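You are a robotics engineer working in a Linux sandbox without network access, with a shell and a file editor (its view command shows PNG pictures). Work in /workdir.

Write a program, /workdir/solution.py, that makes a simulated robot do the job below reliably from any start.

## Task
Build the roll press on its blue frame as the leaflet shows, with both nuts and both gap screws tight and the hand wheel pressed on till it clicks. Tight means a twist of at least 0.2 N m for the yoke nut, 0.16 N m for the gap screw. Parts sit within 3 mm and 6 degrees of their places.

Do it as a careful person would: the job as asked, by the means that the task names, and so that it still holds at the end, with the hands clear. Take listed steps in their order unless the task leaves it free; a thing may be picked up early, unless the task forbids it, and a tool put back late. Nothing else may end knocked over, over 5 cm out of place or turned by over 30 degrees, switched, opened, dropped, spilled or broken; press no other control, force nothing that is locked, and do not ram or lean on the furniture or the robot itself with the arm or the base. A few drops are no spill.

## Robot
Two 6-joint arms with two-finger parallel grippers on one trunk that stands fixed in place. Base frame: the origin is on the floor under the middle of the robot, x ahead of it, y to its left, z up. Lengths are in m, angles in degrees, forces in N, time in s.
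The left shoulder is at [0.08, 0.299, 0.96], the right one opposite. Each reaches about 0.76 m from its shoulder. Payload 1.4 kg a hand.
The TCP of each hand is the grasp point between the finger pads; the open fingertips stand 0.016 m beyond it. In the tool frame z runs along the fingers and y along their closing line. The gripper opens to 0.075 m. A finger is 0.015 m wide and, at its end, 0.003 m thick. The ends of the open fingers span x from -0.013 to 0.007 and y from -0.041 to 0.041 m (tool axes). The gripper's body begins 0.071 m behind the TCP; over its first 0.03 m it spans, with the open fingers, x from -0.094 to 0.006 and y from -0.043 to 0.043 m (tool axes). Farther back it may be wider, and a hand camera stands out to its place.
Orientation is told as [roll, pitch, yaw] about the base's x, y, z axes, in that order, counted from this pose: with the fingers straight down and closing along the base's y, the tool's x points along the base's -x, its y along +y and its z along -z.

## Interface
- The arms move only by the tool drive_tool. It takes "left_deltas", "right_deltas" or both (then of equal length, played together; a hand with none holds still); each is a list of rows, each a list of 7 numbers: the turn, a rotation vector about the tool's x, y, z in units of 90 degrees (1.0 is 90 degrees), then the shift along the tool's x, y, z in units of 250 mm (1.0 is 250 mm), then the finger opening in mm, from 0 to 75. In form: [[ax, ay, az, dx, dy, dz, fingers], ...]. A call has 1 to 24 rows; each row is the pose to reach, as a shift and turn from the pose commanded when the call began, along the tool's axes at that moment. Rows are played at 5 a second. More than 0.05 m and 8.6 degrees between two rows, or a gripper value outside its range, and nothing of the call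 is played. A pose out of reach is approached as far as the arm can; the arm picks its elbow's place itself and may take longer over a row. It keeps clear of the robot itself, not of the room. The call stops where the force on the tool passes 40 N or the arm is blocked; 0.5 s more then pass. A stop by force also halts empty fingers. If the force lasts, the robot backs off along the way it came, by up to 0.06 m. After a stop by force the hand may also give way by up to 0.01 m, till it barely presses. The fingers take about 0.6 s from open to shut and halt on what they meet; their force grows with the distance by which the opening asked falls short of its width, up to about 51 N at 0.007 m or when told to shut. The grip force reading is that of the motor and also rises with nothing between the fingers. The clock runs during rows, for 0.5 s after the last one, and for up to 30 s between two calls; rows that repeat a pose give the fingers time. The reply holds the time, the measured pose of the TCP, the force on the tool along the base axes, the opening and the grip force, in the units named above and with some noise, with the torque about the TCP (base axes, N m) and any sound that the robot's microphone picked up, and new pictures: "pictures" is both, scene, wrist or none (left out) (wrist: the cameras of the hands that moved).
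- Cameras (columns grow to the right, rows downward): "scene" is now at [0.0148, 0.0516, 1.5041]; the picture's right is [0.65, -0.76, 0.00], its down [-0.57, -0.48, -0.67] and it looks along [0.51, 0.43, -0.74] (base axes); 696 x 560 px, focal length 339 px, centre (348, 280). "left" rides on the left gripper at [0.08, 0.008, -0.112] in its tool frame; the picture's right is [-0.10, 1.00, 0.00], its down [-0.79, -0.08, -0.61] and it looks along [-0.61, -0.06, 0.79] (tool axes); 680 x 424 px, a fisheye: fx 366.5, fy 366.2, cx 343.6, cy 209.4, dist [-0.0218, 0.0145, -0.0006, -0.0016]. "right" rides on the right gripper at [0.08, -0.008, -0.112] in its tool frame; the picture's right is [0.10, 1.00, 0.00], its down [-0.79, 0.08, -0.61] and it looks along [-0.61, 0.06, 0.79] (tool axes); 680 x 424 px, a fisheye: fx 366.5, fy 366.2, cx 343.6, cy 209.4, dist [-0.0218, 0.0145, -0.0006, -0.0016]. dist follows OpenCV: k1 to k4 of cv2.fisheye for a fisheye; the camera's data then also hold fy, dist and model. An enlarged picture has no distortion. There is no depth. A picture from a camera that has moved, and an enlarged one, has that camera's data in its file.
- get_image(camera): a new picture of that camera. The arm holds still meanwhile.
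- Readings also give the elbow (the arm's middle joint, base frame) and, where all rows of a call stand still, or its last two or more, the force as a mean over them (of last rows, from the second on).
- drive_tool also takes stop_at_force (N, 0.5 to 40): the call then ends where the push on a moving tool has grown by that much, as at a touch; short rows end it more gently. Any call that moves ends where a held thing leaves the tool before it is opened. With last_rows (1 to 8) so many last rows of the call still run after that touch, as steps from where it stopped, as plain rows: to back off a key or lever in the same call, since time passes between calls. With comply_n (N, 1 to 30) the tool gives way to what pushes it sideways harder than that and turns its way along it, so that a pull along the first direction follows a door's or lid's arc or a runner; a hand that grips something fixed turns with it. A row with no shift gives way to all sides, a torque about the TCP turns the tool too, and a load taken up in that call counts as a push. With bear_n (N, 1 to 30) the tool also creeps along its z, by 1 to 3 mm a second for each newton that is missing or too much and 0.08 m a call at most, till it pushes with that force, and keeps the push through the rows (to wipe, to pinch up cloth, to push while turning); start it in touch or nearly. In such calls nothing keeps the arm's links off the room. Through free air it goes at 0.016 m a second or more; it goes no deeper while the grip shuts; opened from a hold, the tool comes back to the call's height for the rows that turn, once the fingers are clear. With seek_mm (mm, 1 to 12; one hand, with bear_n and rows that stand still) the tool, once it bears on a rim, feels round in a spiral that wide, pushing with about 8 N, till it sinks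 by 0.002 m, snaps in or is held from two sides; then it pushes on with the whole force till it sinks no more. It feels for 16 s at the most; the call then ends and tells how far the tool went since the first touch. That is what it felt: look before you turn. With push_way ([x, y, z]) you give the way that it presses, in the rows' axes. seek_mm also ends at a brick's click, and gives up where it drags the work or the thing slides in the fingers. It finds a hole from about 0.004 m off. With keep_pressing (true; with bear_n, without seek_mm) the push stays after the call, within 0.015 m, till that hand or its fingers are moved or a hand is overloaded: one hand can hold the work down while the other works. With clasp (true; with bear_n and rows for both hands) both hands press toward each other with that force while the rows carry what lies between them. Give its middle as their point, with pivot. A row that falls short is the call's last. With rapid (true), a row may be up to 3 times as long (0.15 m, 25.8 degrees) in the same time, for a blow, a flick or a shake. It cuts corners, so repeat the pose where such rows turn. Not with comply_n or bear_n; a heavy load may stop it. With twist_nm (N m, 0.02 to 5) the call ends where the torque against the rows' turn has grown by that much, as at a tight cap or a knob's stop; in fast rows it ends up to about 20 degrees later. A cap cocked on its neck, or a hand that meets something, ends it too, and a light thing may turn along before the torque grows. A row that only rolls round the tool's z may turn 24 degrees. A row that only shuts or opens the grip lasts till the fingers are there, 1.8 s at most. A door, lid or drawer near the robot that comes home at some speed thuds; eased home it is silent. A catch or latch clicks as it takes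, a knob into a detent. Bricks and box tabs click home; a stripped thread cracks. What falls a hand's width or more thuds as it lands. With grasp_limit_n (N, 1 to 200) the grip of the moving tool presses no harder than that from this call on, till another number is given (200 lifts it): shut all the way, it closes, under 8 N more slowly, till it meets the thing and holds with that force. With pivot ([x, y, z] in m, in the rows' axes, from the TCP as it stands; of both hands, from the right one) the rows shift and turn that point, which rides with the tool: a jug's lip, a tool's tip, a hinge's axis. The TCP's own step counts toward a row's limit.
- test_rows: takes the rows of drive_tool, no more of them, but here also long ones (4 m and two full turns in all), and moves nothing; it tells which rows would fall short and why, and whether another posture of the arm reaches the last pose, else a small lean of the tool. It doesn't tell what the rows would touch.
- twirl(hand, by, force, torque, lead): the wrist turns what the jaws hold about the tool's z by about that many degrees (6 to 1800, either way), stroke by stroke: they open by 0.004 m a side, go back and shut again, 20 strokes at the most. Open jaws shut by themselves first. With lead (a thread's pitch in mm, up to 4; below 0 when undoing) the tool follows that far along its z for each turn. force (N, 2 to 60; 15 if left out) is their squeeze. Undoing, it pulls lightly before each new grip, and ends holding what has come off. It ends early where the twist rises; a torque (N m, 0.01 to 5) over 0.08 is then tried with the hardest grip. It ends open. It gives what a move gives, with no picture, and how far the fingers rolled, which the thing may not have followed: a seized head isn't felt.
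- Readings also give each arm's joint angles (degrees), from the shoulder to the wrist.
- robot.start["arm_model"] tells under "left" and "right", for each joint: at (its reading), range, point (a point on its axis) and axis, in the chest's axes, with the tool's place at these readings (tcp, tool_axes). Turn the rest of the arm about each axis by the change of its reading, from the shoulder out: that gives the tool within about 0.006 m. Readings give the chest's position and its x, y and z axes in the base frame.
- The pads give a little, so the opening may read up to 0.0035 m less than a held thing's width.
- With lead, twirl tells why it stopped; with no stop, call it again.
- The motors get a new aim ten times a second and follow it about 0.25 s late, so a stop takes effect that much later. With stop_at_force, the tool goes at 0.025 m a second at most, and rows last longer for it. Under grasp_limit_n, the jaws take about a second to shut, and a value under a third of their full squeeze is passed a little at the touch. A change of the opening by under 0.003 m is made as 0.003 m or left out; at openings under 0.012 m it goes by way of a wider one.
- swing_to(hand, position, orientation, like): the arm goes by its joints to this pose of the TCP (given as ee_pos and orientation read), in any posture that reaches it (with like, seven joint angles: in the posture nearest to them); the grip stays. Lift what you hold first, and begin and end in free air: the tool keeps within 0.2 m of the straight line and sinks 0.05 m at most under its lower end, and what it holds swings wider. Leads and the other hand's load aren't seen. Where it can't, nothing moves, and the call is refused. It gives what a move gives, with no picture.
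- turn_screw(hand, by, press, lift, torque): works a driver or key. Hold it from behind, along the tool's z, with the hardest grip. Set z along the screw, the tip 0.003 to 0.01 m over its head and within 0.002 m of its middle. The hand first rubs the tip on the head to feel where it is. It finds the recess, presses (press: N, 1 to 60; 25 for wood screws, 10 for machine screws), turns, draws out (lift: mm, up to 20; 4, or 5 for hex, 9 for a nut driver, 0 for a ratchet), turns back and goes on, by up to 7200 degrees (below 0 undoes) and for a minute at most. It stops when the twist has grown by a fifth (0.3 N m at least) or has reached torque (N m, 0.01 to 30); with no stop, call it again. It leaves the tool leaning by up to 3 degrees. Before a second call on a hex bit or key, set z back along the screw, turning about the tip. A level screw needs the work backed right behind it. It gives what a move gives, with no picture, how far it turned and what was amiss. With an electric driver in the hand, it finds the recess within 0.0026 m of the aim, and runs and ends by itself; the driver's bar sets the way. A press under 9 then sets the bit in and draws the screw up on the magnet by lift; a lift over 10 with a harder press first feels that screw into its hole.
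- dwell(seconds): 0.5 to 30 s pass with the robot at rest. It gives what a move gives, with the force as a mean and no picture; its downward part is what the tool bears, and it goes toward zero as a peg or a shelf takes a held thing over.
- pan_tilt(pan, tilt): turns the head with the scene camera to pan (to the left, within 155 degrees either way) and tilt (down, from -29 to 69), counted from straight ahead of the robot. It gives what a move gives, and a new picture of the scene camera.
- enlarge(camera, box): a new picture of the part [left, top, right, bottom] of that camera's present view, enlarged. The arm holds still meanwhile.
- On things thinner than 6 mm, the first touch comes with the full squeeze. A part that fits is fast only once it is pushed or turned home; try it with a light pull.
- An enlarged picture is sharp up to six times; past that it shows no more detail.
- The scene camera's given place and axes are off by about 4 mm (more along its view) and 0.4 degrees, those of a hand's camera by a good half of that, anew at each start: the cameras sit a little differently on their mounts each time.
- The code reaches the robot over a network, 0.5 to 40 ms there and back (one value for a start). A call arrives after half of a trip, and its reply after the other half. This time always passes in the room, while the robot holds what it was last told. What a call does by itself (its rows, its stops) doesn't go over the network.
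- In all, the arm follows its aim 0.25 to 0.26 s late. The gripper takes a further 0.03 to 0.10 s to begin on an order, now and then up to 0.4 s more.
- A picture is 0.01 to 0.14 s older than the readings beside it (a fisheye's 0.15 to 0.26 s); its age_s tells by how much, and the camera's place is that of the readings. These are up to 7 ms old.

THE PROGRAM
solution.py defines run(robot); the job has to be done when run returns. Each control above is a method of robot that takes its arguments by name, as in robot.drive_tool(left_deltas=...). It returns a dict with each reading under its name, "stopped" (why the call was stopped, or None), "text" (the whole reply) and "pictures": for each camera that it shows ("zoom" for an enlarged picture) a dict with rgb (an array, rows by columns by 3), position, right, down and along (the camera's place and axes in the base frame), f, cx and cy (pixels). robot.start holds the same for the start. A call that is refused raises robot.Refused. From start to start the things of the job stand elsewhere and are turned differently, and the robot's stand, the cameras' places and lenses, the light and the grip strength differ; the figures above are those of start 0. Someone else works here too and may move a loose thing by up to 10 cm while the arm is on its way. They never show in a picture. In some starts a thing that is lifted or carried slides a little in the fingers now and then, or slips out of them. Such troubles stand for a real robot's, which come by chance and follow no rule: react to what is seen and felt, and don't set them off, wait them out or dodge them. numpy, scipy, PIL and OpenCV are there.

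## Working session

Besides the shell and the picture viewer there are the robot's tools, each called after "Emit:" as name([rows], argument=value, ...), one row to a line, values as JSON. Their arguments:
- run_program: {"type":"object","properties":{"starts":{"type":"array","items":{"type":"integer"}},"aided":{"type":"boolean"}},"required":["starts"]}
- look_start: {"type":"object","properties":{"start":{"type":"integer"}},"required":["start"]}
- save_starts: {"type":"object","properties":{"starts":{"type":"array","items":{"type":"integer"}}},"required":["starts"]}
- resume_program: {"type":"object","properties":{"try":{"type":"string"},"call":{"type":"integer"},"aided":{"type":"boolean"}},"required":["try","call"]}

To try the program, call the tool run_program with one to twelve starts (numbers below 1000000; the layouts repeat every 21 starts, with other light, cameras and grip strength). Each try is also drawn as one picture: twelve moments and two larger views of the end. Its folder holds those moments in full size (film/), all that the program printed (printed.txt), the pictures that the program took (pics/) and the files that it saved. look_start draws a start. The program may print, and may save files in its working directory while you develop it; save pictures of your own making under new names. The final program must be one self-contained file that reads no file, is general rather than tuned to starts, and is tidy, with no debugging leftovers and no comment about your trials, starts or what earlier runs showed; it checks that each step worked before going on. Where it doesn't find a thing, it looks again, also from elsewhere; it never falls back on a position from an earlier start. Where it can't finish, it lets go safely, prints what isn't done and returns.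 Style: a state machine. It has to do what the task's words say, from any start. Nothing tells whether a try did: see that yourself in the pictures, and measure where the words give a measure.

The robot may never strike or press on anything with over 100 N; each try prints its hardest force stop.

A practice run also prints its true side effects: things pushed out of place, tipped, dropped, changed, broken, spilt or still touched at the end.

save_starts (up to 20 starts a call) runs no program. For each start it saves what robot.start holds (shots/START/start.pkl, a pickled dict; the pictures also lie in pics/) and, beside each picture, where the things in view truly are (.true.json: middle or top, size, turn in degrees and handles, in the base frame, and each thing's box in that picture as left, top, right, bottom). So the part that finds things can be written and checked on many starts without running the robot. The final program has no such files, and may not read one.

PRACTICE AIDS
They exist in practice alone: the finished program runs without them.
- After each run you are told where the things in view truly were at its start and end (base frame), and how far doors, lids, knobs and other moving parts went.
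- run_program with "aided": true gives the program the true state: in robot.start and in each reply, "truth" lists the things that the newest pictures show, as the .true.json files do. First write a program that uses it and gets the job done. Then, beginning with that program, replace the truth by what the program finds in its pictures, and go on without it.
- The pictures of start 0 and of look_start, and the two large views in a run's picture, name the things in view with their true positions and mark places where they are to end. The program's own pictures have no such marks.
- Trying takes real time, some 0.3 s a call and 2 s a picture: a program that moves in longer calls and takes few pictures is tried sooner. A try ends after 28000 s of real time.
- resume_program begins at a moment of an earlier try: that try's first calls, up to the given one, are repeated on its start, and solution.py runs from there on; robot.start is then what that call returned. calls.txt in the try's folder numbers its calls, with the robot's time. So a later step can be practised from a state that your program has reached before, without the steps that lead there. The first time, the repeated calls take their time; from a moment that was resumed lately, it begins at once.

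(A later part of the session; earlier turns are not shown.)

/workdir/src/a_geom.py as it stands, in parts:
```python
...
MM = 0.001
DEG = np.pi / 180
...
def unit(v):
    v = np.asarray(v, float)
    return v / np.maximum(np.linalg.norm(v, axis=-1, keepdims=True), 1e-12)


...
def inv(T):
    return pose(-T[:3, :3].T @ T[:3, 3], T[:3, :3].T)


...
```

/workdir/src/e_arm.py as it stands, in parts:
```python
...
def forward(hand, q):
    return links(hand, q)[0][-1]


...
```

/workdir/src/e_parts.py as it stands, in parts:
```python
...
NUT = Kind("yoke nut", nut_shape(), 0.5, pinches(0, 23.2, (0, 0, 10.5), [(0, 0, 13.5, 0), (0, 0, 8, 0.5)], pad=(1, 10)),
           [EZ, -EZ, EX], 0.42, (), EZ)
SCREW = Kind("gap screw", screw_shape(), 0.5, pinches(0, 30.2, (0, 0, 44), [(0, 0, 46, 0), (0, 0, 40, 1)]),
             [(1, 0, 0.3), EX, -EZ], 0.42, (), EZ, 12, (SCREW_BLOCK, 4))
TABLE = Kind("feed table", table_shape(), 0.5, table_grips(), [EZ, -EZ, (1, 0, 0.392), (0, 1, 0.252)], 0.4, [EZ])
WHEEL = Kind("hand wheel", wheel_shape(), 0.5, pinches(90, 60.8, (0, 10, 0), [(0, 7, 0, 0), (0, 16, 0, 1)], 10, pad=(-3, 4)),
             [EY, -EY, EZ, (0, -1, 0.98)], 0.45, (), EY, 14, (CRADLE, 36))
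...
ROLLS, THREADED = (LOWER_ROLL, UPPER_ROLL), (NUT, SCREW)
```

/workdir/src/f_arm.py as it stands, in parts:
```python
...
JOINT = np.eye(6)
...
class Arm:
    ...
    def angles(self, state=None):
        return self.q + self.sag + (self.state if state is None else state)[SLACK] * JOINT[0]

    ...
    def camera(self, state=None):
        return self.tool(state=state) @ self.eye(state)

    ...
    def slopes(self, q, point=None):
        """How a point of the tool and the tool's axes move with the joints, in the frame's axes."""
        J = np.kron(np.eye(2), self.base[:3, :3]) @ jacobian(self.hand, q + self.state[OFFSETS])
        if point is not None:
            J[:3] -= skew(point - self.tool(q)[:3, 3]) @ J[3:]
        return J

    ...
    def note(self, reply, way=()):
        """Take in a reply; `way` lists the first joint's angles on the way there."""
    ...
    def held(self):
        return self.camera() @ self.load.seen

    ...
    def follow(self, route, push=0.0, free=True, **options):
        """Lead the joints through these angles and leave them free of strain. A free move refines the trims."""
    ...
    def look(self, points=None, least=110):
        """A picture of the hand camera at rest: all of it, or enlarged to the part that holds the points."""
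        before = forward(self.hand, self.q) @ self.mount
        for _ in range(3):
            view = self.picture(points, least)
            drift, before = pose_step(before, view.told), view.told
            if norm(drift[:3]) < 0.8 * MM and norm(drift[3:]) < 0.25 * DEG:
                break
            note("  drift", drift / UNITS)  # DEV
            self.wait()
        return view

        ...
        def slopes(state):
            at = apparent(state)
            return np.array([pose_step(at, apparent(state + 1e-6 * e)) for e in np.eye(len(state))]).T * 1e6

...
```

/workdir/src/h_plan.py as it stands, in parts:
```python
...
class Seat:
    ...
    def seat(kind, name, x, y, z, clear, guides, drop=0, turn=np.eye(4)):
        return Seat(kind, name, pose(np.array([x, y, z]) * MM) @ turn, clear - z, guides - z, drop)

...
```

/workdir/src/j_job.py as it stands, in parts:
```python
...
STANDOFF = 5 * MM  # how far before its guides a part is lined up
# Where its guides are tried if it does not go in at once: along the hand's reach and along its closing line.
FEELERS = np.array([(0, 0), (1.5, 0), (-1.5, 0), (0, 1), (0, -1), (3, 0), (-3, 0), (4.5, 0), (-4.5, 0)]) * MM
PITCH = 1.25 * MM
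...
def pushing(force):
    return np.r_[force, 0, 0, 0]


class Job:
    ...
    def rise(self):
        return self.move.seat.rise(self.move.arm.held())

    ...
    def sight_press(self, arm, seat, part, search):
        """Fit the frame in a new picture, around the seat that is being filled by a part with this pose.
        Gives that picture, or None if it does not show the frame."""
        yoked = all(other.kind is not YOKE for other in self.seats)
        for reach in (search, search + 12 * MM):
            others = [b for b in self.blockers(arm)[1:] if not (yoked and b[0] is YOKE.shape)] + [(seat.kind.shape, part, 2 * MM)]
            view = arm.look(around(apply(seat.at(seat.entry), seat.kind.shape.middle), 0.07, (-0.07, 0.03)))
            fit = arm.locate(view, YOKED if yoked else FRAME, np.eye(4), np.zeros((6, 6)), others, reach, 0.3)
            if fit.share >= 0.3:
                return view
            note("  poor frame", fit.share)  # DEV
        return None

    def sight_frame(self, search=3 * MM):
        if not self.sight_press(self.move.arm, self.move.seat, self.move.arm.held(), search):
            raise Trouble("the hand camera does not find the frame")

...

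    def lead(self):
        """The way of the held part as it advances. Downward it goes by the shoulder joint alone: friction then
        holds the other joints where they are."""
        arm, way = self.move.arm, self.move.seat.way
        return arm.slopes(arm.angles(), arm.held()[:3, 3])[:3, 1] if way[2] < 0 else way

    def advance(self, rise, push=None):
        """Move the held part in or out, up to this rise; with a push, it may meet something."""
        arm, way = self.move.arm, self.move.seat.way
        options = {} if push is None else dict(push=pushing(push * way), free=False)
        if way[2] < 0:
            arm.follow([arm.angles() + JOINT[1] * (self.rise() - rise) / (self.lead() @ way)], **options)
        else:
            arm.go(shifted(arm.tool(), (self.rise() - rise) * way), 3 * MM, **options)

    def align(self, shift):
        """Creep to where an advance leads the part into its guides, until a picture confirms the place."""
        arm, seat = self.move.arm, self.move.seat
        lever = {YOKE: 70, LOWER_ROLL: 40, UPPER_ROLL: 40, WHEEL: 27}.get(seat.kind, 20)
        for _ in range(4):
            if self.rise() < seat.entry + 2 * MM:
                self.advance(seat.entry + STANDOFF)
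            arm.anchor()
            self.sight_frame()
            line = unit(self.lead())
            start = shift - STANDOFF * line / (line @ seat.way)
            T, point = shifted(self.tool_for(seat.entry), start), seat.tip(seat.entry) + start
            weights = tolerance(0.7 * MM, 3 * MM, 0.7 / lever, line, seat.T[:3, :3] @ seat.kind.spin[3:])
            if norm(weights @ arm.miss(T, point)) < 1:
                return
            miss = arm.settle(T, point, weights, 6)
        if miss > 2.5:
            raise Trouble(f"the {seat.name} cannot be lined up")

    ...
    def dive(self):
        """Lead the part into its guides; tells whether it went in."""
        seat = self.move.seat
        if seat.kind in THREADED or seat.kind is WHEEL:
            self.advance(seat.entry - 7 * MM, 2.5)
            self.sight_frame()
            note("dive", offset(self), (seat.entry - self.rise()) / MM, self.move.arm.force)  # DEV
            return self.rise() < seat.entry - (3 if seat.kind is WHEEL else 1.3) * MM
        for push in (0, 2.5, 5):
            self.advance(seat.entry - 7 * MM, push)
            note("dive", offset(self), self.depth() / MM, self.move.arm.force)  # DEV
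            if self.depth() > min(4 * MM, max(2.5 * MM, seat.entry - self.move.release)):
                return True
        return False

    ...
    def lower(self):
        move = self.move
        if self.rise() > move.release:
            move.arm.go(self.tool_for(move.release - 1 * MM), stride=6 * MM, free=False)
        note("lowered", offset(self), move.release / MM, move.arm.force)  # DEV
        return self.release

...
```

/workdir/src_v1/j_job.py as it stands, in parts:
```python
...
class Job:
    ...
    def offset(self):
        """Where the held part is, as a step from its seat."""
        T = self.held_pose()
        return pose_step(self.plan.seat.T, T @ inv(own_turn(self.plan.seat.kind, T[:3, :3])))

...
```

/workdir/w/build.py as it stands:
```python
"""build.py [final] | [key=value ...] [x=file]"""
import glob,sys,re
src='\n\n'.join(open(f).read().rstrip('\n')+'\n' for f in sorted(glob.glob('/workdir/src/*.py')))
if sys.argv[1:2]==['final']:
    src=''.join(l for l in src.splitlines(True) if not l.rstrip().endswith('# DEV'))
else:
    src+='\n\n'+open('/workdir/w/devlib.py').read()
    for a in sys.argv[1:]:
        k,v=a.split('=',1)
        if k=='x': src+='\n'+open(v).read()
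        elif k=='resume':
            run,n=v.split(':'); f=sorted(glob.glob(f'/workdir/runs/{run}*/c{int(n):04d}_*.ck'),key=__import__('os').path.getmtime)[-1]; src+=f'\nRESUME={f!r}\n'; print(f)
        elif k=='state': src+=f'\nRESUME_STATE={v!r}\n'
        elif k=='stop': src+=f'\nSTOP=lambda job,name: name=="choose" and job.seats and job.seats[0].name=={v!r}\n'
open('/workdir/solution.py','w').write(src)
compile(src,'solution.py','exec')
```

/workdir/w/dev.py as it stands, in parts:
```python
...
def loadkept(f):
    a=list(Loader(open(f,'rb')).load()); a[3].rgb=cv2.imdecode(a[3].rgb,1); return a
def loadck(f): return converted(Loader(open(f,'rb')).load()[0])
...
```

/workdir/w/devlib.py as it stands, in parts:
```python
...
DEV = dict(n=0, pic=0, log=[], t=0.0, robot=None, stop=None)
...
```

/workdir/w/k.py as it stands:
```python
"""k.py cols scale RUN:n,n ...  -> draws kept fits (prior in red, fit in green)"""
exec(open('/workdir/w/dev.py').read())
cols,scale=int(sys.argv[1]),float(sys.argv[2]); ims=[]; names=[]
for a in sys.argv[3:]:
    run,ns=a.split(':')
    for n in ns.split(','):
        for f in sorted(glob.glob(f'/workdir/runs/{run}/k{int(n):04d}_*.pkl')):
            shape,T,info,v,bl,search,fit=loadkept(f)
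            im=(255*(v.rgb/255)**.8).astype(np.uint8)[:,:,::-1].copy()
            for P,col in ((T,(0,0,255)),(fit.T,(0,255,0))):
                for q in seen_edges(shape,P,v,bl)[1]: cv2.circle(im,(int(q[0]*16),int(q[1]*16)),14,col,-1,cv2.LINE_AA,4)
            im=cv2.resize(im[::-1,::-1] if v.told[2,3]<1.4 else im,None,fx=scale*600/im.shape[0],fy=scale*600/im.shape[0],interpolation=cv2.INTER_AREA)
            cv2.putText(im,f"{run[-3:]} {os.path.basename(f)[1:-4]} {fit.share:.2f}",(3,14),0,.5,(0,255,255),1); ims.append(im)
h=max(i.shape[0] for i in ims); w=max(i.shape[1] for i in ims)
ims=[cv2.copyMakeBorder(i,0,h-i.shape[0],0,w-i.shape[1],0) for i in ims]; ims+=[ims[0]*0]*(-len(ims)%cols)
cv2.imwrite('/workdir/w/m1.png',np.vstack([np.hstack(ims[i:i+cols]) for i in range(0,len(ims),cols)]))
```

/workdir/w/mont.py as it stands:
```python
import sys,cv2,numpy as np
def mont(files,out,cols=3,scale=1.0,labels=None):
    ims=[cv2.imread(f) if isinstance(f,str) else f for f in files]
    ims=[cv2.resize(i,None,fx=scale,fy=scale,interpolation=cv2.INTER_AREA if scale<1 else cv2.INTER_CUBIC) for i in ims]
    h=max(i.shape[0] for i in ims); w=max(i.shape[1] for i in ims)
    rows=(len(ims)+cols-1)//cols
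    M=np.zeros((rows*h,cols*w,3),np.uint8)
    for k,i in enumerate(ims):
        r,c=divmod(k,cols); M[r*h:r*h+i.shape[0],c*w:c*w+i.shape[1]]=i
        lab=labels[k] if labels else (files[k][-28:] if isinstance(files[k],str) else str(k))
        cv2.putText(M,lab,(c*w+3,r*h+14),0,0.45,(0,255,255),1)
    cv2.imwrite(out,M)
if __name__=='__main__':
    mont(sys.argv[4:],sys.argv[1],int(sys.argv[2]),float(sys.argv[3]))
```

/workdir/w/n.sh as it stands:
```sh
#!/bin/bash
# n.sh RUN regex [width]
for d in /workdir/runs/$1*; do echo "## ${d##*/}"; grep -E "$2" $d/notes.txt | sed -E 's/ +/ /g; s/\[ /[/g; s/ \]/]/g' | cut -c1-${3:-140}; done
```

View /workdir/runs/037_start12/film.png

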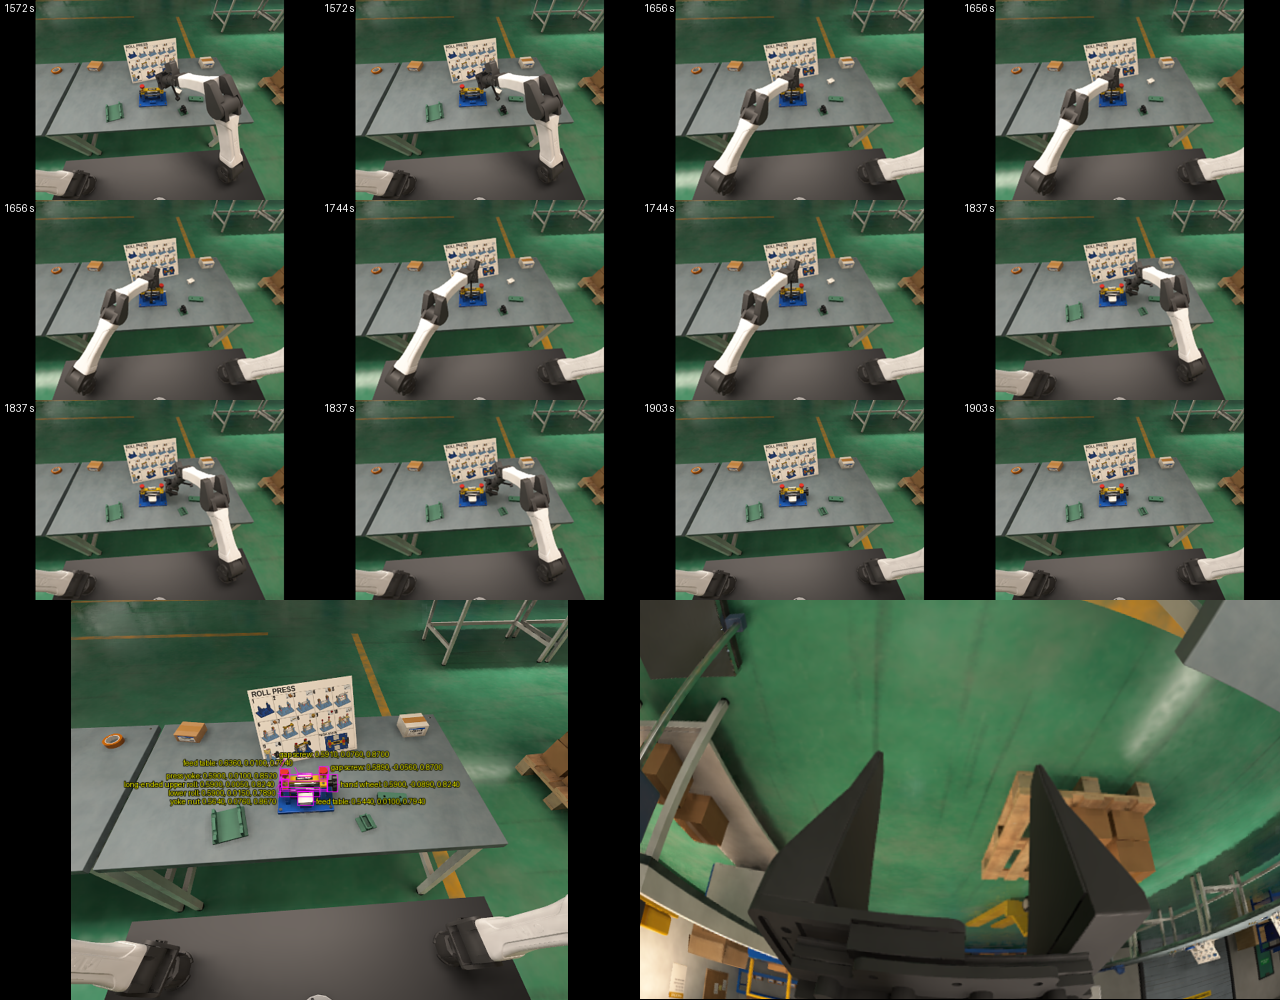

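```bash
cd /workdir; export OMP_NUM_THREADS=1; cat > w/t52.py <<'E'
exec(open('/workdir/w/dev.py').read())
run=sys.argv[1]
job=loadck(sorted(glob.glob(f'/workdir/runs/{run}/c*.ck'))[-1])
log=pickle.load(open(f'/workdir/runs/{run}/log.pkl','rb'))
arms={a.hand:a for a in job.arms}
for a in job.arms: print(a.hand,a.mount[:3,3]/MM)
k=0
for e in log:
    if e['tag']!='locate': continue
    fs=glob.glob(f'/workdir/runs/{run}/k{e["n"]:04d}_*.pkl')
    if not fs: continue
    k+=1
    if k%int(sys.argv[2]): continue
    v=loadkept(fs[0])[3]; F=forward(e['hand'],e['q'])
    print(e['n'],e['hand'],(inv(F)@v.told)[:3,3]/MM,(v.told-F@arms[e['hand']].mount)[:3,3]/MM, (e['q']/DEG).round(0))
E
python3 w/t52.py 037_start12 4; sed -n 1,3p runs/037_start12/calls.txt | cut -c1-200; grep -m2 enlarge runs/037_start12/calls.txt | cut -c1-200; w/n.sh 037_start12 'dive|push|HEARD|STOPPED' 150 | tail -16
```

```text
left [  79.95    6.94 -112.21]
right [  80.93   -7.63 -110.66]
894 left [  79.7     6.78 -112.61] [-0.14 -0.16  0.44] [ 52.  44. 102.  -1. 128.  42.]
921 left [  79.75    6.91 -112.23] [ 0.12 -0.02  0.17] [ 30.  68.  42.  22. 112.  23.]
948 left [  79.9     6.84 -112.5 ] [-0.18 -0.1   0.23] [ 52.  38. 100.   6. 127.  42.]
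972 left [  79.67    6.85 -112.58] [-0.09 -0.08  0.45] [ 30.  71.  35.  29. 113.  24.]
997 right [  80.72   -7.59 -112.05] [-0.97 -0.42  0.93] [ -6.  75.  42.  11.  64. -17.]
1023 right [  80.74   -7.95 -112.53] [-1.5  -0.29  1.13] [ 40.  48.  91. -10. 125.  22.]
1049 right [  79.8    -6.75 -111.15] [-1.03  0.75  0.82] [ 14.  61.  51.  52.  64. -75.]
1082 right [  79.91   -6.82 -111.69] [-1.02  0.4   1.25] [ 14.  61.  49.  53.  64. -74.]
1111 right [  79.68   -6.72 -111.46] [-1.13  0.7   1.11] [ 15.  61.  50.  52.  65. -75.]
1 2.1 s swing_to
2 3.3 s swing_to
3 4.4 s pan_tilt
4 4.4 s enlarge
5 5.0 s enlarge
[935 1675s] dive [0.55 -0.66 7.02 -0.32 -0.14 0.14] 1.289 [1. -1.5 1.]
[936 1676s] dive [0.63 -0.61 6.81 -0.28 -0.14 0.13] 2.794 [-1.3 0.3 -0.9]
[983 1737s] dive [-0.25 0.15 4.96 0.37 0.41 0.31] 4.639 [2.2 -1.49 -1.1]
[1024 1793s] dive [-0.44 -0.67 5.74 -0.16 0.92 0.14] 3.866 [-0.2 0.2 -0.8]
[1025 1794s] dive [-0.66 -0.74 1.8 -0.19 0.99 0.16] 7.806 [-0.4 1. -1.1]
[1071 1841s] dive [-2.33 -19.24 -0.19 0.35 0. -0.74] 1.263 [-0.4 -0.81 -0.87]
[1094 1855s] dive [-2.47 -19.05 1.35 0.2 -0. -0.85] 1.444 [-0.34 -0.55 -0.84]
[1124 1878s] dive [0.66 -4.01 0.04 -0.42 -0. 0.76] 16.488 [3.56 1.03 -0.34]
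[1129 1881s] push 3 [0.18 0.82 0.1 0.24 -0. 0.02] [-3.79 -5.6 -1.5] 59.7
[1130 1882s] push 8 [-0.69 1.72 1.15 0.35 0. 0.3] [3.13 -6.11 -2.58] 59.7
[1131 1884s] push 20 [0.13 5.65 0.97 0.97 0. 0.28] [-5.01 -16.14 -2.23] 59.7
[1132 1886s] STOPPED drive_tool stopped in row 6 (right hand): the arm was blocked; the commanded pose is now the measured one
[1132 1886s] push 26 [-1.34 4.04 0.29 0.52 0. 0.56] [2.65 -18.26 -2.97] 59.7
[1133 1888s] STOPPED drive_tool stopped in row 8 (right hand): the arm was blocked; the commanded pose is now the measured one
[1133 1888s] HEARD snap
[1133 1888s] push 32 [-0.78 5.29 -0.21 0.91 -0. 0.63] [-3.43 -25.39 -3.04] 59.7
```

```bash
cd /workdir; grep -n "def look" -A22 src_v1/f_arm.py | cut -c1-170; ls runs/037_start12/pics | head -5; cat runs/037_start12/pics/$(ls runs/037_start12/pics | grep json | sed -n 3p) | tr -d ' \n' | cut -c1-600; grep -rn "get_image\|enlarge" w/xlib.py | head -5; w/n.sh 035 'drift' | wc -l;  w/n.sh 035 'drift' | shuf -n 12 --random-source=w/k.py
```

```text
220:    def look(self, points=None, least=110):
221-        """A picture of the hand camera: all of it, or enlarged to the part that holds the points."""
222-        if points is None:
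223-            picture = self.robot.get_image(camera=self.hand)["pictures"][self.hand]
224-        else:
225-            extent = self.lens.extent
226-            uv = np.clip(self.lens.at(self.camera()).project(points), 0, extent)
227-            half = np.clip(np.ptp(uv, axis=0).max(), least, extent[1] - 4) / 2
228-            middle = np.clip((uv.min(0) + uv.max(0)) / 2, half, extent - half)
229-            box = np.r_[middle - half, middle + half].astype(int).tolist()
230-            picture = self.robot.enlarge(camera=self.hand, box=box)["pictures"]["zoom"]
231-        return View(picture, self.camera())
232-
233-    def locate(self, view, shape, T, doubt, blockers, search=0.0, least=0.3):
234-        """Fit a thing that stands near the pose T; a good fit also improves the arm's calibration."""
235-        def apparent(state):
236-            return view.T @ inv(self.camera(state)) @ T
237-
238-        def slopes(state):
239-            at = apparent(state)
240-            return np.array([pose_step(at, apparent(state + 1e-6 * e)) for e in np.eye(len(state))]).T * 1e6
241-
242-        H = slopes(self.state)
1003_left.json
1003_left.png
1007_left.json
1007_left.png
1012_left.json
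{"position":[0.516,0.0145,0.8427],"right":[0.0372,0.9988,0.0331],"down":[0.0262,-0.0341,0.999],"along":[0.9989,-0.0363,-0.0275],"f":366.5,"cx":343.6,"cy":209.4,"fy":366.2,"dist":[-0.0218,0.0145,-0.0006,-0.0016],"model":"fisheye","age_s":0.191}
19:        r=s.robot.enlarge(camera=s.hand,box=[int(b) for b in box]); save(name,r); s.note('pic',r,name=name) if s.hand+'_ee_pos' in r else LOG.append(dict(tag='pic',hand=s.hand,name=name,cmd=s.cmd.copy(),T=s.T,r=LOG[-1]['r']))
21:        r=s.robot.get_image(camera=s.hand); save(name,r,s.hand); LOG.append(dict(tag='pic',hand=s.hand,name=name,cmd=s.cmd.copy(),T=s.T,r=LOG[-1]['r'])); return r
12
## 035_start103
## 035_start101
## 035_start107
## 035_start112
## 035_start109
## 035_start102
## 035_start115
## 035_start111
## 035_start108
## 035_start104
## 035_start110
## 035_start106
```

```bash
cd /workdir; sed -i 's/if norm(drift\[:3\]) < 0.8 \* MM/if norm(drift[:3]) < 2.5 * MM/' src/f_arm.py; awk -F'[][ ]' '$2>=1052 && $2<=1128' runs/037_start12/notes.txt | grep -v drift | sed -E 's/ +/ /g' | cut -c1-130; awk -F'[][ ]' '$2>=901 && $2<=990' runs/037_start12/notes.txt | grep -v drift | sed -E 's/ +/ /g' | cut -c1-110; cat w/t50.py | head -30
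```

```text
[1052 1827s] held 0.78 [ 0.07 -0.13 -0.08 0.52 0.18 -0.16]
[1054 1829s] settled 2 0.73 [ 0.94 -1.01 0.33 -0.26 -0.98 -0.1 ]
[1054 1829s] == insert hand wheel
[1058 1832s] locate 0.79 [-0.19 0.2 -0.07 -0.02 0.04 0.04] chi 0.1
[1060 1834s] settled 2 0.8 [ 0.28 -0.55 0.14 -0.95 -0.38 -0.09]
[1063 1836s] locate 0.77 [-0.03 -0.21 -0.23 0. 0.03 0.02] chi 0.7
[1071 1841s] locate 0.72 [-0.45 1.31 0.15 -0.02 0. 0.14] chi 1.1
[1071 1841s] dive [ -2.33 -19.24 -0.19 0.35 0. -0.74] 1.263 [-0.4 -0.81 -0.87]
[1079 1846s] held 0.7 [ 0.03 -0.06 0.07 -0.05 -0.03 -0.05]
[1082 1847s] locate 0.76 [-0.65 1.57 0.09 0.02 -0.01 0.16] chi 1.2
[1083 1849s] settled 1 0.84 [ 0.2 -1.05 0.15 -0.98 -0.6 0.03]
[1086 1850s] locate 0.77 [-0.49 0.88 0.15 0.01 0.01 0.1 ] chi 2.3
[1094 1855s] locate 0.74 [-0.18 0.17 -0.41 -0.02 0.01 0.04] chi 0.7
[1094 1855s] dive [ -2.47 -19.05 1.35 0.2 -0. -0.85] 1.444 [-0.34 -0.55 -0.84]
[1102 1860s] locate 0.78 [-0.71 1.35 0.07 -0.02 0. 0.13] chi 0.8
[1108 1867s] settled 6 1.7 [-0.98 -0.48 -0.65 0.23 0.27 -0.05]
[1111 1869s] locate 0.77 [ 0.52 -1.1 -0.24 -0.01 0.01 -0.08] chi 1.1
[1113 1871s] settled 2 0.87 [ 0.2 -0.41 -0.51 0.54 0.01 0.06]
[1116 1872s] locate 0.78 [-0.02 -0.14 -0.1 -0.01 0.01 0.01] chi 0.2
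[1124 1878s] locate 0.72 [ 1.19 -2.78 0.04 0. 0.04 -0.21] chi 2.9
[1124 1878s] dive [ 0.66 -4.01 0.04 -0.42 -0. 0.76] 16.488 [ 3.56 1.03 -0.34]
[1128 1879s] == press_on hand wheel
[901 1640s] held 0.79 [ 0.7 0.28 0.29 0.04 -0.17 0.41]
[905 1645s] settled 4 0.77 [ 0.02 -0.41 0.75 1.02 -0.15 0.4 ]
[905 1645s] == insert rear feed table
[911 1650s] locate 0.37 [ 0.06 0.28 0.68 -0.08 0.04 -0.04] chi 1.2
[912 1651s] settled 1 0.82 [ 0.49 0.05 -0.35 0.08 0.3 0.26]
[913 1651s] locate 0.3 [ 0.07 0.01 0.11 0. -0.04 0. ] chi 0.1
[914 1653s] dive [-0.24 -0.21 8.64 0.1 0.04 -0.26] 0.87 [ 0.7 -1. -0.4]
[915 1654s] dive [ 0.42 -0.08 7.91 0.11 -0.12 -0.13] 1.689 [ 2.81 -1.89 -0.7 ]
[916 1656s] dive [ 0.69 -0.55 7.38 -0.12 -0.19 0.07] 1.448 [ 2.2 -0.19 0.4 ]
[918 1657s] held 0.0 [0. 0. 0. 0. 0. 0.]
[919 1657s] held 0.0 [0. 0. 0. 0. 0. 0.]
[921 1658s] locate 0.4 [-0.04 -0.2 0.07 -0.01 -0. -0.01] chi 0.1
[923 1661s] settled 2 0.46 [0.07 0.14 0.23 0.1 0.75 0.19]
[924 1661s] locate 0.35 [-0.06 -0.03 0.04 -0.01 -0. -0.01] chi 0.0
[925 1663s] dive [ 1.28 -0.13 7.15 0.16 -0.25 -0.18] 2.194 [-3.9 1.59 -0.2 ]
[926 1664s] dive [ 1.3 -0.18 7.26 0.12 -0.23 -0.1 ] 0.613 [-1.2 0.2 1.5]
[927 1666s] dive [ 0.94 -1.23 6.57 -0.24 -0.1 -0.01] 1.479 [-2.9 0.69 1.3 ]
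[929 1667s] locate 0.32 [-0.07 -0.16 -0.06 0.01 -0. 0.01] chi 0.1
[932 1671s] settled 3 0.63 [-0.44 0.33 -0.81 0.53 0.28 -0.14]
[933 1671s] locate 0.31 [-0.14 -0.33 0.24 -0. 0.01 -0.02] chi 0.5
[934 1673s] dive [ 0.04 -0.52 8.22 -0.33 -0.04 0.19] 1.384 [-2. 1.19 -0.6 ]
[935 1675s] dive [ 0.55 -0.66 7.02 -0.32 -0.14 0.14] 1.289 [ 1. -1.5 1. ]
[936 1676s] dive [ 0.63 -0.61 6.81 -0.28 -0.14 0.13] 2.794 [-1.3 0.3 -0.9]
[938 1678s] poor frame 0.248
[939 1678s] poor frame 0.269
[939 1678s] TROUBLE the hand camera does not find the frame
[939 1678s] == recover rear feed table
[939 1678s] == put_back rear feed table
[940 1681s] == carry rear feed table
[941 1686s] == lay_down rear feed table
[942 1686s] held 0.8 [ 1.15 -0.04 -0.35 -0.06 -1.03 0.14]
[943 1689s] settled 0 0.93 [ 0.02 1.87 -1.32 0.38 -0.09 0.17]
[946 1693s] == choose rear feed table
[946 1693s] plan rear feed table rear (9.4, [('l', 215)], 30) [ 0.77 0. -0.64] [ 0.77 0. -0.64] 4.286
[946 1693s] == pick rear feed table
[948 1695s] locate 0.83 [-2.02 0.12 -0.2 0. -0.3 0.53] chi 1.0
[948 1695s] part feed table 0.83 [-1.67 0.18 -0.02 -0. -0.22 0.55]
[951 1699s] locate 0.65 [ 0.49 0.78 0.17 -0.01 -0.3 0.38] chi 0.8
[951 1699s] part feed table 0.65 [ 0.34 0.59 0.02 -0.01 -0.22 0.37]
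[952 1700s] settled 1 0.77 [-0.28 0.8 -0.76 0.2 0.1 0. ]
[953 1702s] width 52.6 54.0
[954 1704s] == carry rear feed table
[956 1709s] locate 0.46 [-0.32 -0.09 0.52 0.12 -0.03 -0.09] chi 0.6
[957 1709s] held 0.86 [ 0.01 0.85 -0.14 0.22 -0.22 -0.3 ]
[963 1716s] settled 6 2.74 [ 1.84 -1.07 2.26 0.85 -0.33 0.05]
[963 1716s] == insert rear feed table
[965 1718s] locate 0.64 [-0. 0.07 0.95 -0.11 0.02 -0.08] chi 2.0
[971 1726s] settled 6 1.11 [ 0.19 -0.24 -1.54 -0.05 0.06 -0.33]
[972 1726s] locate 0.6 [ 0.12 0.02 -0.13 -0.03 -0.02 -0. ] chi 0.1
[978 1733s] settled 6 1.3 [ 0.55 -0.4 -0.89 -0.08 0.05 -0.32]
[979 1733s] locate 0.62 [ 0.02 0.16 0.06 -0.01 -0.01 -0. ] chi 0.1
[981 1736s] settled 2 0.86 [ 0.39 -0.16 -0.67 -0.09 0.05 -0.29]
[982 1736s] locate 0.6 [ 0.03 0.06 0.03 -0. -0.01 -0.01] chi 0.0
[983 1737s] dive [-0.25 0.15 4.96 0.37 0.41 0.31] 4.639 [ 2.2 -1.49 -1.1 ]
[983 1737s] == lower rear feed table
[984 1738s] lowered [-0.12 -1.27 5.33 -0.1 -0.09 -0.22] 4.286 [-2.71 2.29 -1. ]
[984 1738s] == release rear feed table
[988 1744s] == inspect rear feed table
[989 1744s] locate 0.66 [-0.24 -1.19 0.37 0.05 0. -0.1 ] chi 1.7
[989 1744s] check rear feed table 0.0 0 [0. 0. 0. 0. 0. 0.] 0.0 0.0
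exec(open('/workdir/w/dev.py').read())
L=pickle.load(open(f'/workdir/runs/{sys.argv[1]}/log.pkl','rb'))
a,b=int(sys.argv[2]),int(sys.argv[3])
for e in L:
    if a<=e['n']<=b and e['tag']=='follow':
        r=e['route']; 
        print(e['n'],len(r),'want',((r[-1]-r[0])/DEG).round(2),'got',((e['angles']-r[0])/DEG).round(2),'F',e['wrench'][:3].round(0))
    if e['n']==a and e['tag']=='follow': print('q',e['q']/DEG, 'trims',e['trims']/DEG)
```

```bash
cd /workdir; export OMP_NUM_THREADS=1; python3 w/k.py 2 0.7 037_start12:913,938,972,897,896,898,899,900
```

```text
(no output)
```

View /workdir/w/m1.png

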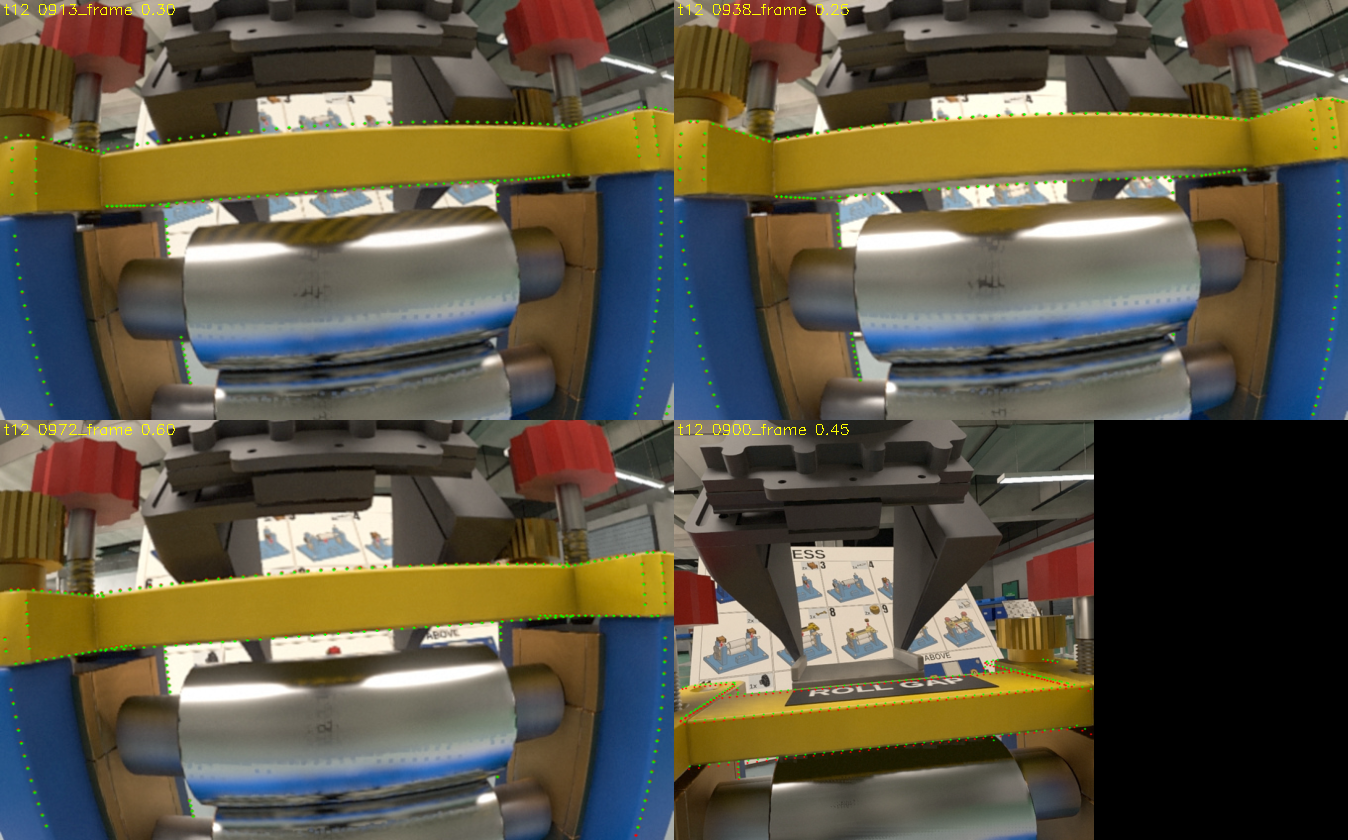

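```bash
cd /workdir; export OMP_NUM_THREADS=1; python3 w/t50.py 037_start12 910 937 | sed -E 's/ +/ /g'; python3 w/t50.py 037_start12 983 984 | sed -E 's/ +/ /g'; python3 w/t50.py 036_start12 968 972 | sed -E 's/ +/ /g'
```

```text
912 2 want [ 0. 0.12 0. -0.57 0. -0.26] got [-0. -0.01 0.13 -0.5 -0.03 -0.12] F [ 3. -2. -1.]
914 2 want [0. 1.12 0. 0. 0. 0. ] got [-0. 0.54 0.16 -0.33 0. 0. ] F [ 1. -1. -0.]
915 2 want [0. 0.55 0. 0. 0. 0. ] got [-0. 0.11 0.04 -0.26 0.15 0.03] F [ 3. -2. -1.]
916 2 want [0. 0.49 0. 0. 0. 0. ] got [-0. 0.04 0.08 -0.19 0.03 0.29] F [ 2. -0. 0.]
917 2 want [ 0. -0.66 0. 0. 0. 0. ] got [ 0. -0.01 -0.1 0.04 -0.06 0.02] F [ 0. 0. -2.]
920 2 want [ 0. -0.6 0. 0. 0. 0. ] got [-0. -0.85 0.01 0.02 -0.01 0.04] F [ 0. -0. -1.]
922 2 want [ 0. 0.26 0. 0. 0.18 -0.33] got [-0. 0.32 -0.08 0.05 0. -0.26] F [-2. 1. -1.]
923 2 want [ 0. 0. 0. 0. 0. -0.45] got [-0. -0. -0.01 -0.02 0.07 -0.23] F [-2. 2. -1.]
925 2 want [0. 1.07 0. 0. 0. 0. ] got [ 0. 0.72 -0.07 -0.08 -0.02 0.02] F [-4. 2. -0.]
926 2 want [0. 0.41 0. 0. 0. 0. ] got [ 0. 0.06 -0.16 0.14 0.03 0.1 ] F [-1. 0. 1.]
927 2 want [0. 0.43 0. 0. 0. 0. ] got [ 0. 0.09 -0.07 0.05 -0.19 0.36] F [-3. 1. 1.]
928 2 want [ 0. -0.73 0. 0. 0. 0. ] got [ 0. -0.05 -0.11 0.05 -0.02 0.05] F [-2. 0. -0.]
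930 2 want [ 0. -0.85 0. 1.09 0. 0. ] got [-0. -0.96 -0.31 0.81 -0.01 -0.03] F [ 1. -0. -0.]
931 2 want [0. 0. 0.61 0. 0. 0. ] got [ 0. 0.01 1.21 -0.38 0.04 0.02] F [-2. 2. -0.]
932 2 want [ 0. -0.3 0. 0. 0. 0.23] got [-0. -0.3 -0.09 -0.09 -0. 0.2 ] F [-1. 0. -1.]
934 2 want [0. 1.15 0. 0. 0. 0. ] got [ 0. 0.82 -0.18 -0.32 0.06 -0.01] F [-2. 1. -1.]
935 2 want [0. 0.51 0. 0. 0. 0. ] got [-0. 0.13 0.08 -0.33 0.01 -0.08] F [ 1. -1. 1.]
936 2 want [0. 0.4 0. 0. 0. 0. ] got [ 0. 0.07 -0.09 0.03 0.02 -0.03] F [-1. 0. -1.]
937 2 want [ 0. -0.71 0. 0. 0. 0. ] got [-0. -0.67 0.1 -0.11 -0.03 -0.07] F [ 0. -0. -1.]
983 2 want [0. 1.16 0. 0. 0. 0. ] got [-0. 0.95 0.19 -0.6 0.03 0. ] F [ 2. -1. -1.]
q [ 30.32 72.2 35.69 27.88 112.81 23.88] trims [[ 0.11 0.36 -0.73 0.31 0.18 0.1 ]
 [ 0.07 -0.67 -1.13 0.15 0.19 -0.16]]
984 2 want [-0.08 -1.11 2.85 -2.37 -0.36 -0.2 ] got [-0. -1.28 2.81 -2.3 -0.48 -0.28] F [-3. 2. -1.]
968 2 want [0. 1.22 0. 0. 0. 0. ] got [-0. 0.9 -0.01 -0.34 0.21 -0.04] F [-2. 1. -1.]
q [ 30.42 71.36 37.32 26.63 112.62 22.75] trims [[ 0.1 -0.02 -0.52 0.1 -0.04 0.07]
 [ 0.04 -0.13 -0.52 -0.01 0.2 -0.19]]
969 2 want [0. 0.41 0. 0. 0. 0. ] got [ 0. 0.24 0.08 -0.33 0.08 0.14] F [ 1. -1. 0.]
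972 2 want [-0.09 -0.55 1.39 -0.83 -0.45 -0.01] got [-0. -0.61 1.34 -1.17 -0.17 0.12] F [ 2. -2. 0.]
```

```bash
cd /workdir; python3 - <<'E'
p='src/j_job.py'; s=open(p).read()
old=s[s.index("    def lead(self):"):s.index("    def align(self, shift):")]
new='''    def lead(self):
        """The joints' step that advances the held part by a metre, and where that takes the part. As few joints as
        possible share in it: friction then holds the others where they are."""
        arm, way = self.move.arm, self.move.seat.way
        J = arm.slopes(arm.angles(), arm.held()[:3, 3])[:3]
        joints = [1] if way[2] < 0 else [0] if abs(unit(J[:, 0]) @ way) > 0.9 else [0, 3]
        step = np.linalg.lstsq(J[:, joints], way, rcond=None)[0] @ JOINT[joints]
        step /= way @ J @ step
        return step, J @ step

    def advance(self, rise, push=None):
        """Move the held part in or out, up to this rise; with a push, it may meet something."""
        arm, way = self.move.arm, self.move.seat.way
        options = {} if push is None else dict(push=pushing(push * way), free=False)
        arm.follow([arm.angles() + (self.rise() - rise) * self.lead()[0]], **options)

'''
s=s.replace(old,new)
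s=s.replace('''            line = unit(self.lead())
            start = shift - STANDOFF * line / (line @ seat.way)
''','''            line = self.lead()[1]
            start = shift - STANDOFF * line
''')
s=s.replace("0.7 / lever, line, seat.T","0.7 / lever, unit(line), seat.T")
s=s.replace('''        if seat.kind in THREADED or seat.kind is WHEEL:
            self.advance(seat.entry - 7 * MM, 2.5)
            self.sight_frame()
            note("dive", offset(self), (seat.entry - self.rise()) / MM, self.move.arm.force)  # DEV
            return self.rise() < seat.entry - (3 if seat.kind is WHEEL else 1.3) * MM
''','''        if seat.kind in (NUT, SCREW, TABLE, WHEEL):
            self.advance(seat.entry - 7 * MM, 2.5)
            self.sight_frame()
            note("dive", offset(self), (seat.entry - self.rise()) / MM, self.move.arm.force)  # DEV
            room = seat.entry - self.move.release - 1.6 * MM
            return seat.entry - self.rise() > (1.3 * MM if seat.kind in THREADED else np.clip(room, 1.5 * MM, 3 * MM))
''')
s=s.replace("if self.rise() > move.release:","if self.rise() > move.release + 1.5 * MM:")
s=s.replace('''        for reach in (search, search + 12 * MM):
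''','''        for reach, least in ((search, 0.3), (search + 12 * MM, 0.2)):
''')
s=s.replace("others, reach, 0.3)\n            if fit.share >= 0.3:","others, reach, least)\n            if fit.share >= least:")
s=s.replace("FEELERS = np.array([(0, 0), (1.5, 0), (-1.5, 0), (0, 1), (0, -1), (3, 0), (-3, 0), (4.5, 0), (-4.5, 0)]) * MM",
 "FEELERS = np.array([(0, 0), (0, 0), (1.5, 0), (-1.5, 0), (0, 1), (0, -1), (3, 0), (-3, 0), (4.5, 0), (-4.5, 0)]) * MM")
open(p,'w').write(s)
E
python3 w/build.py
```

```text
(no output)
```

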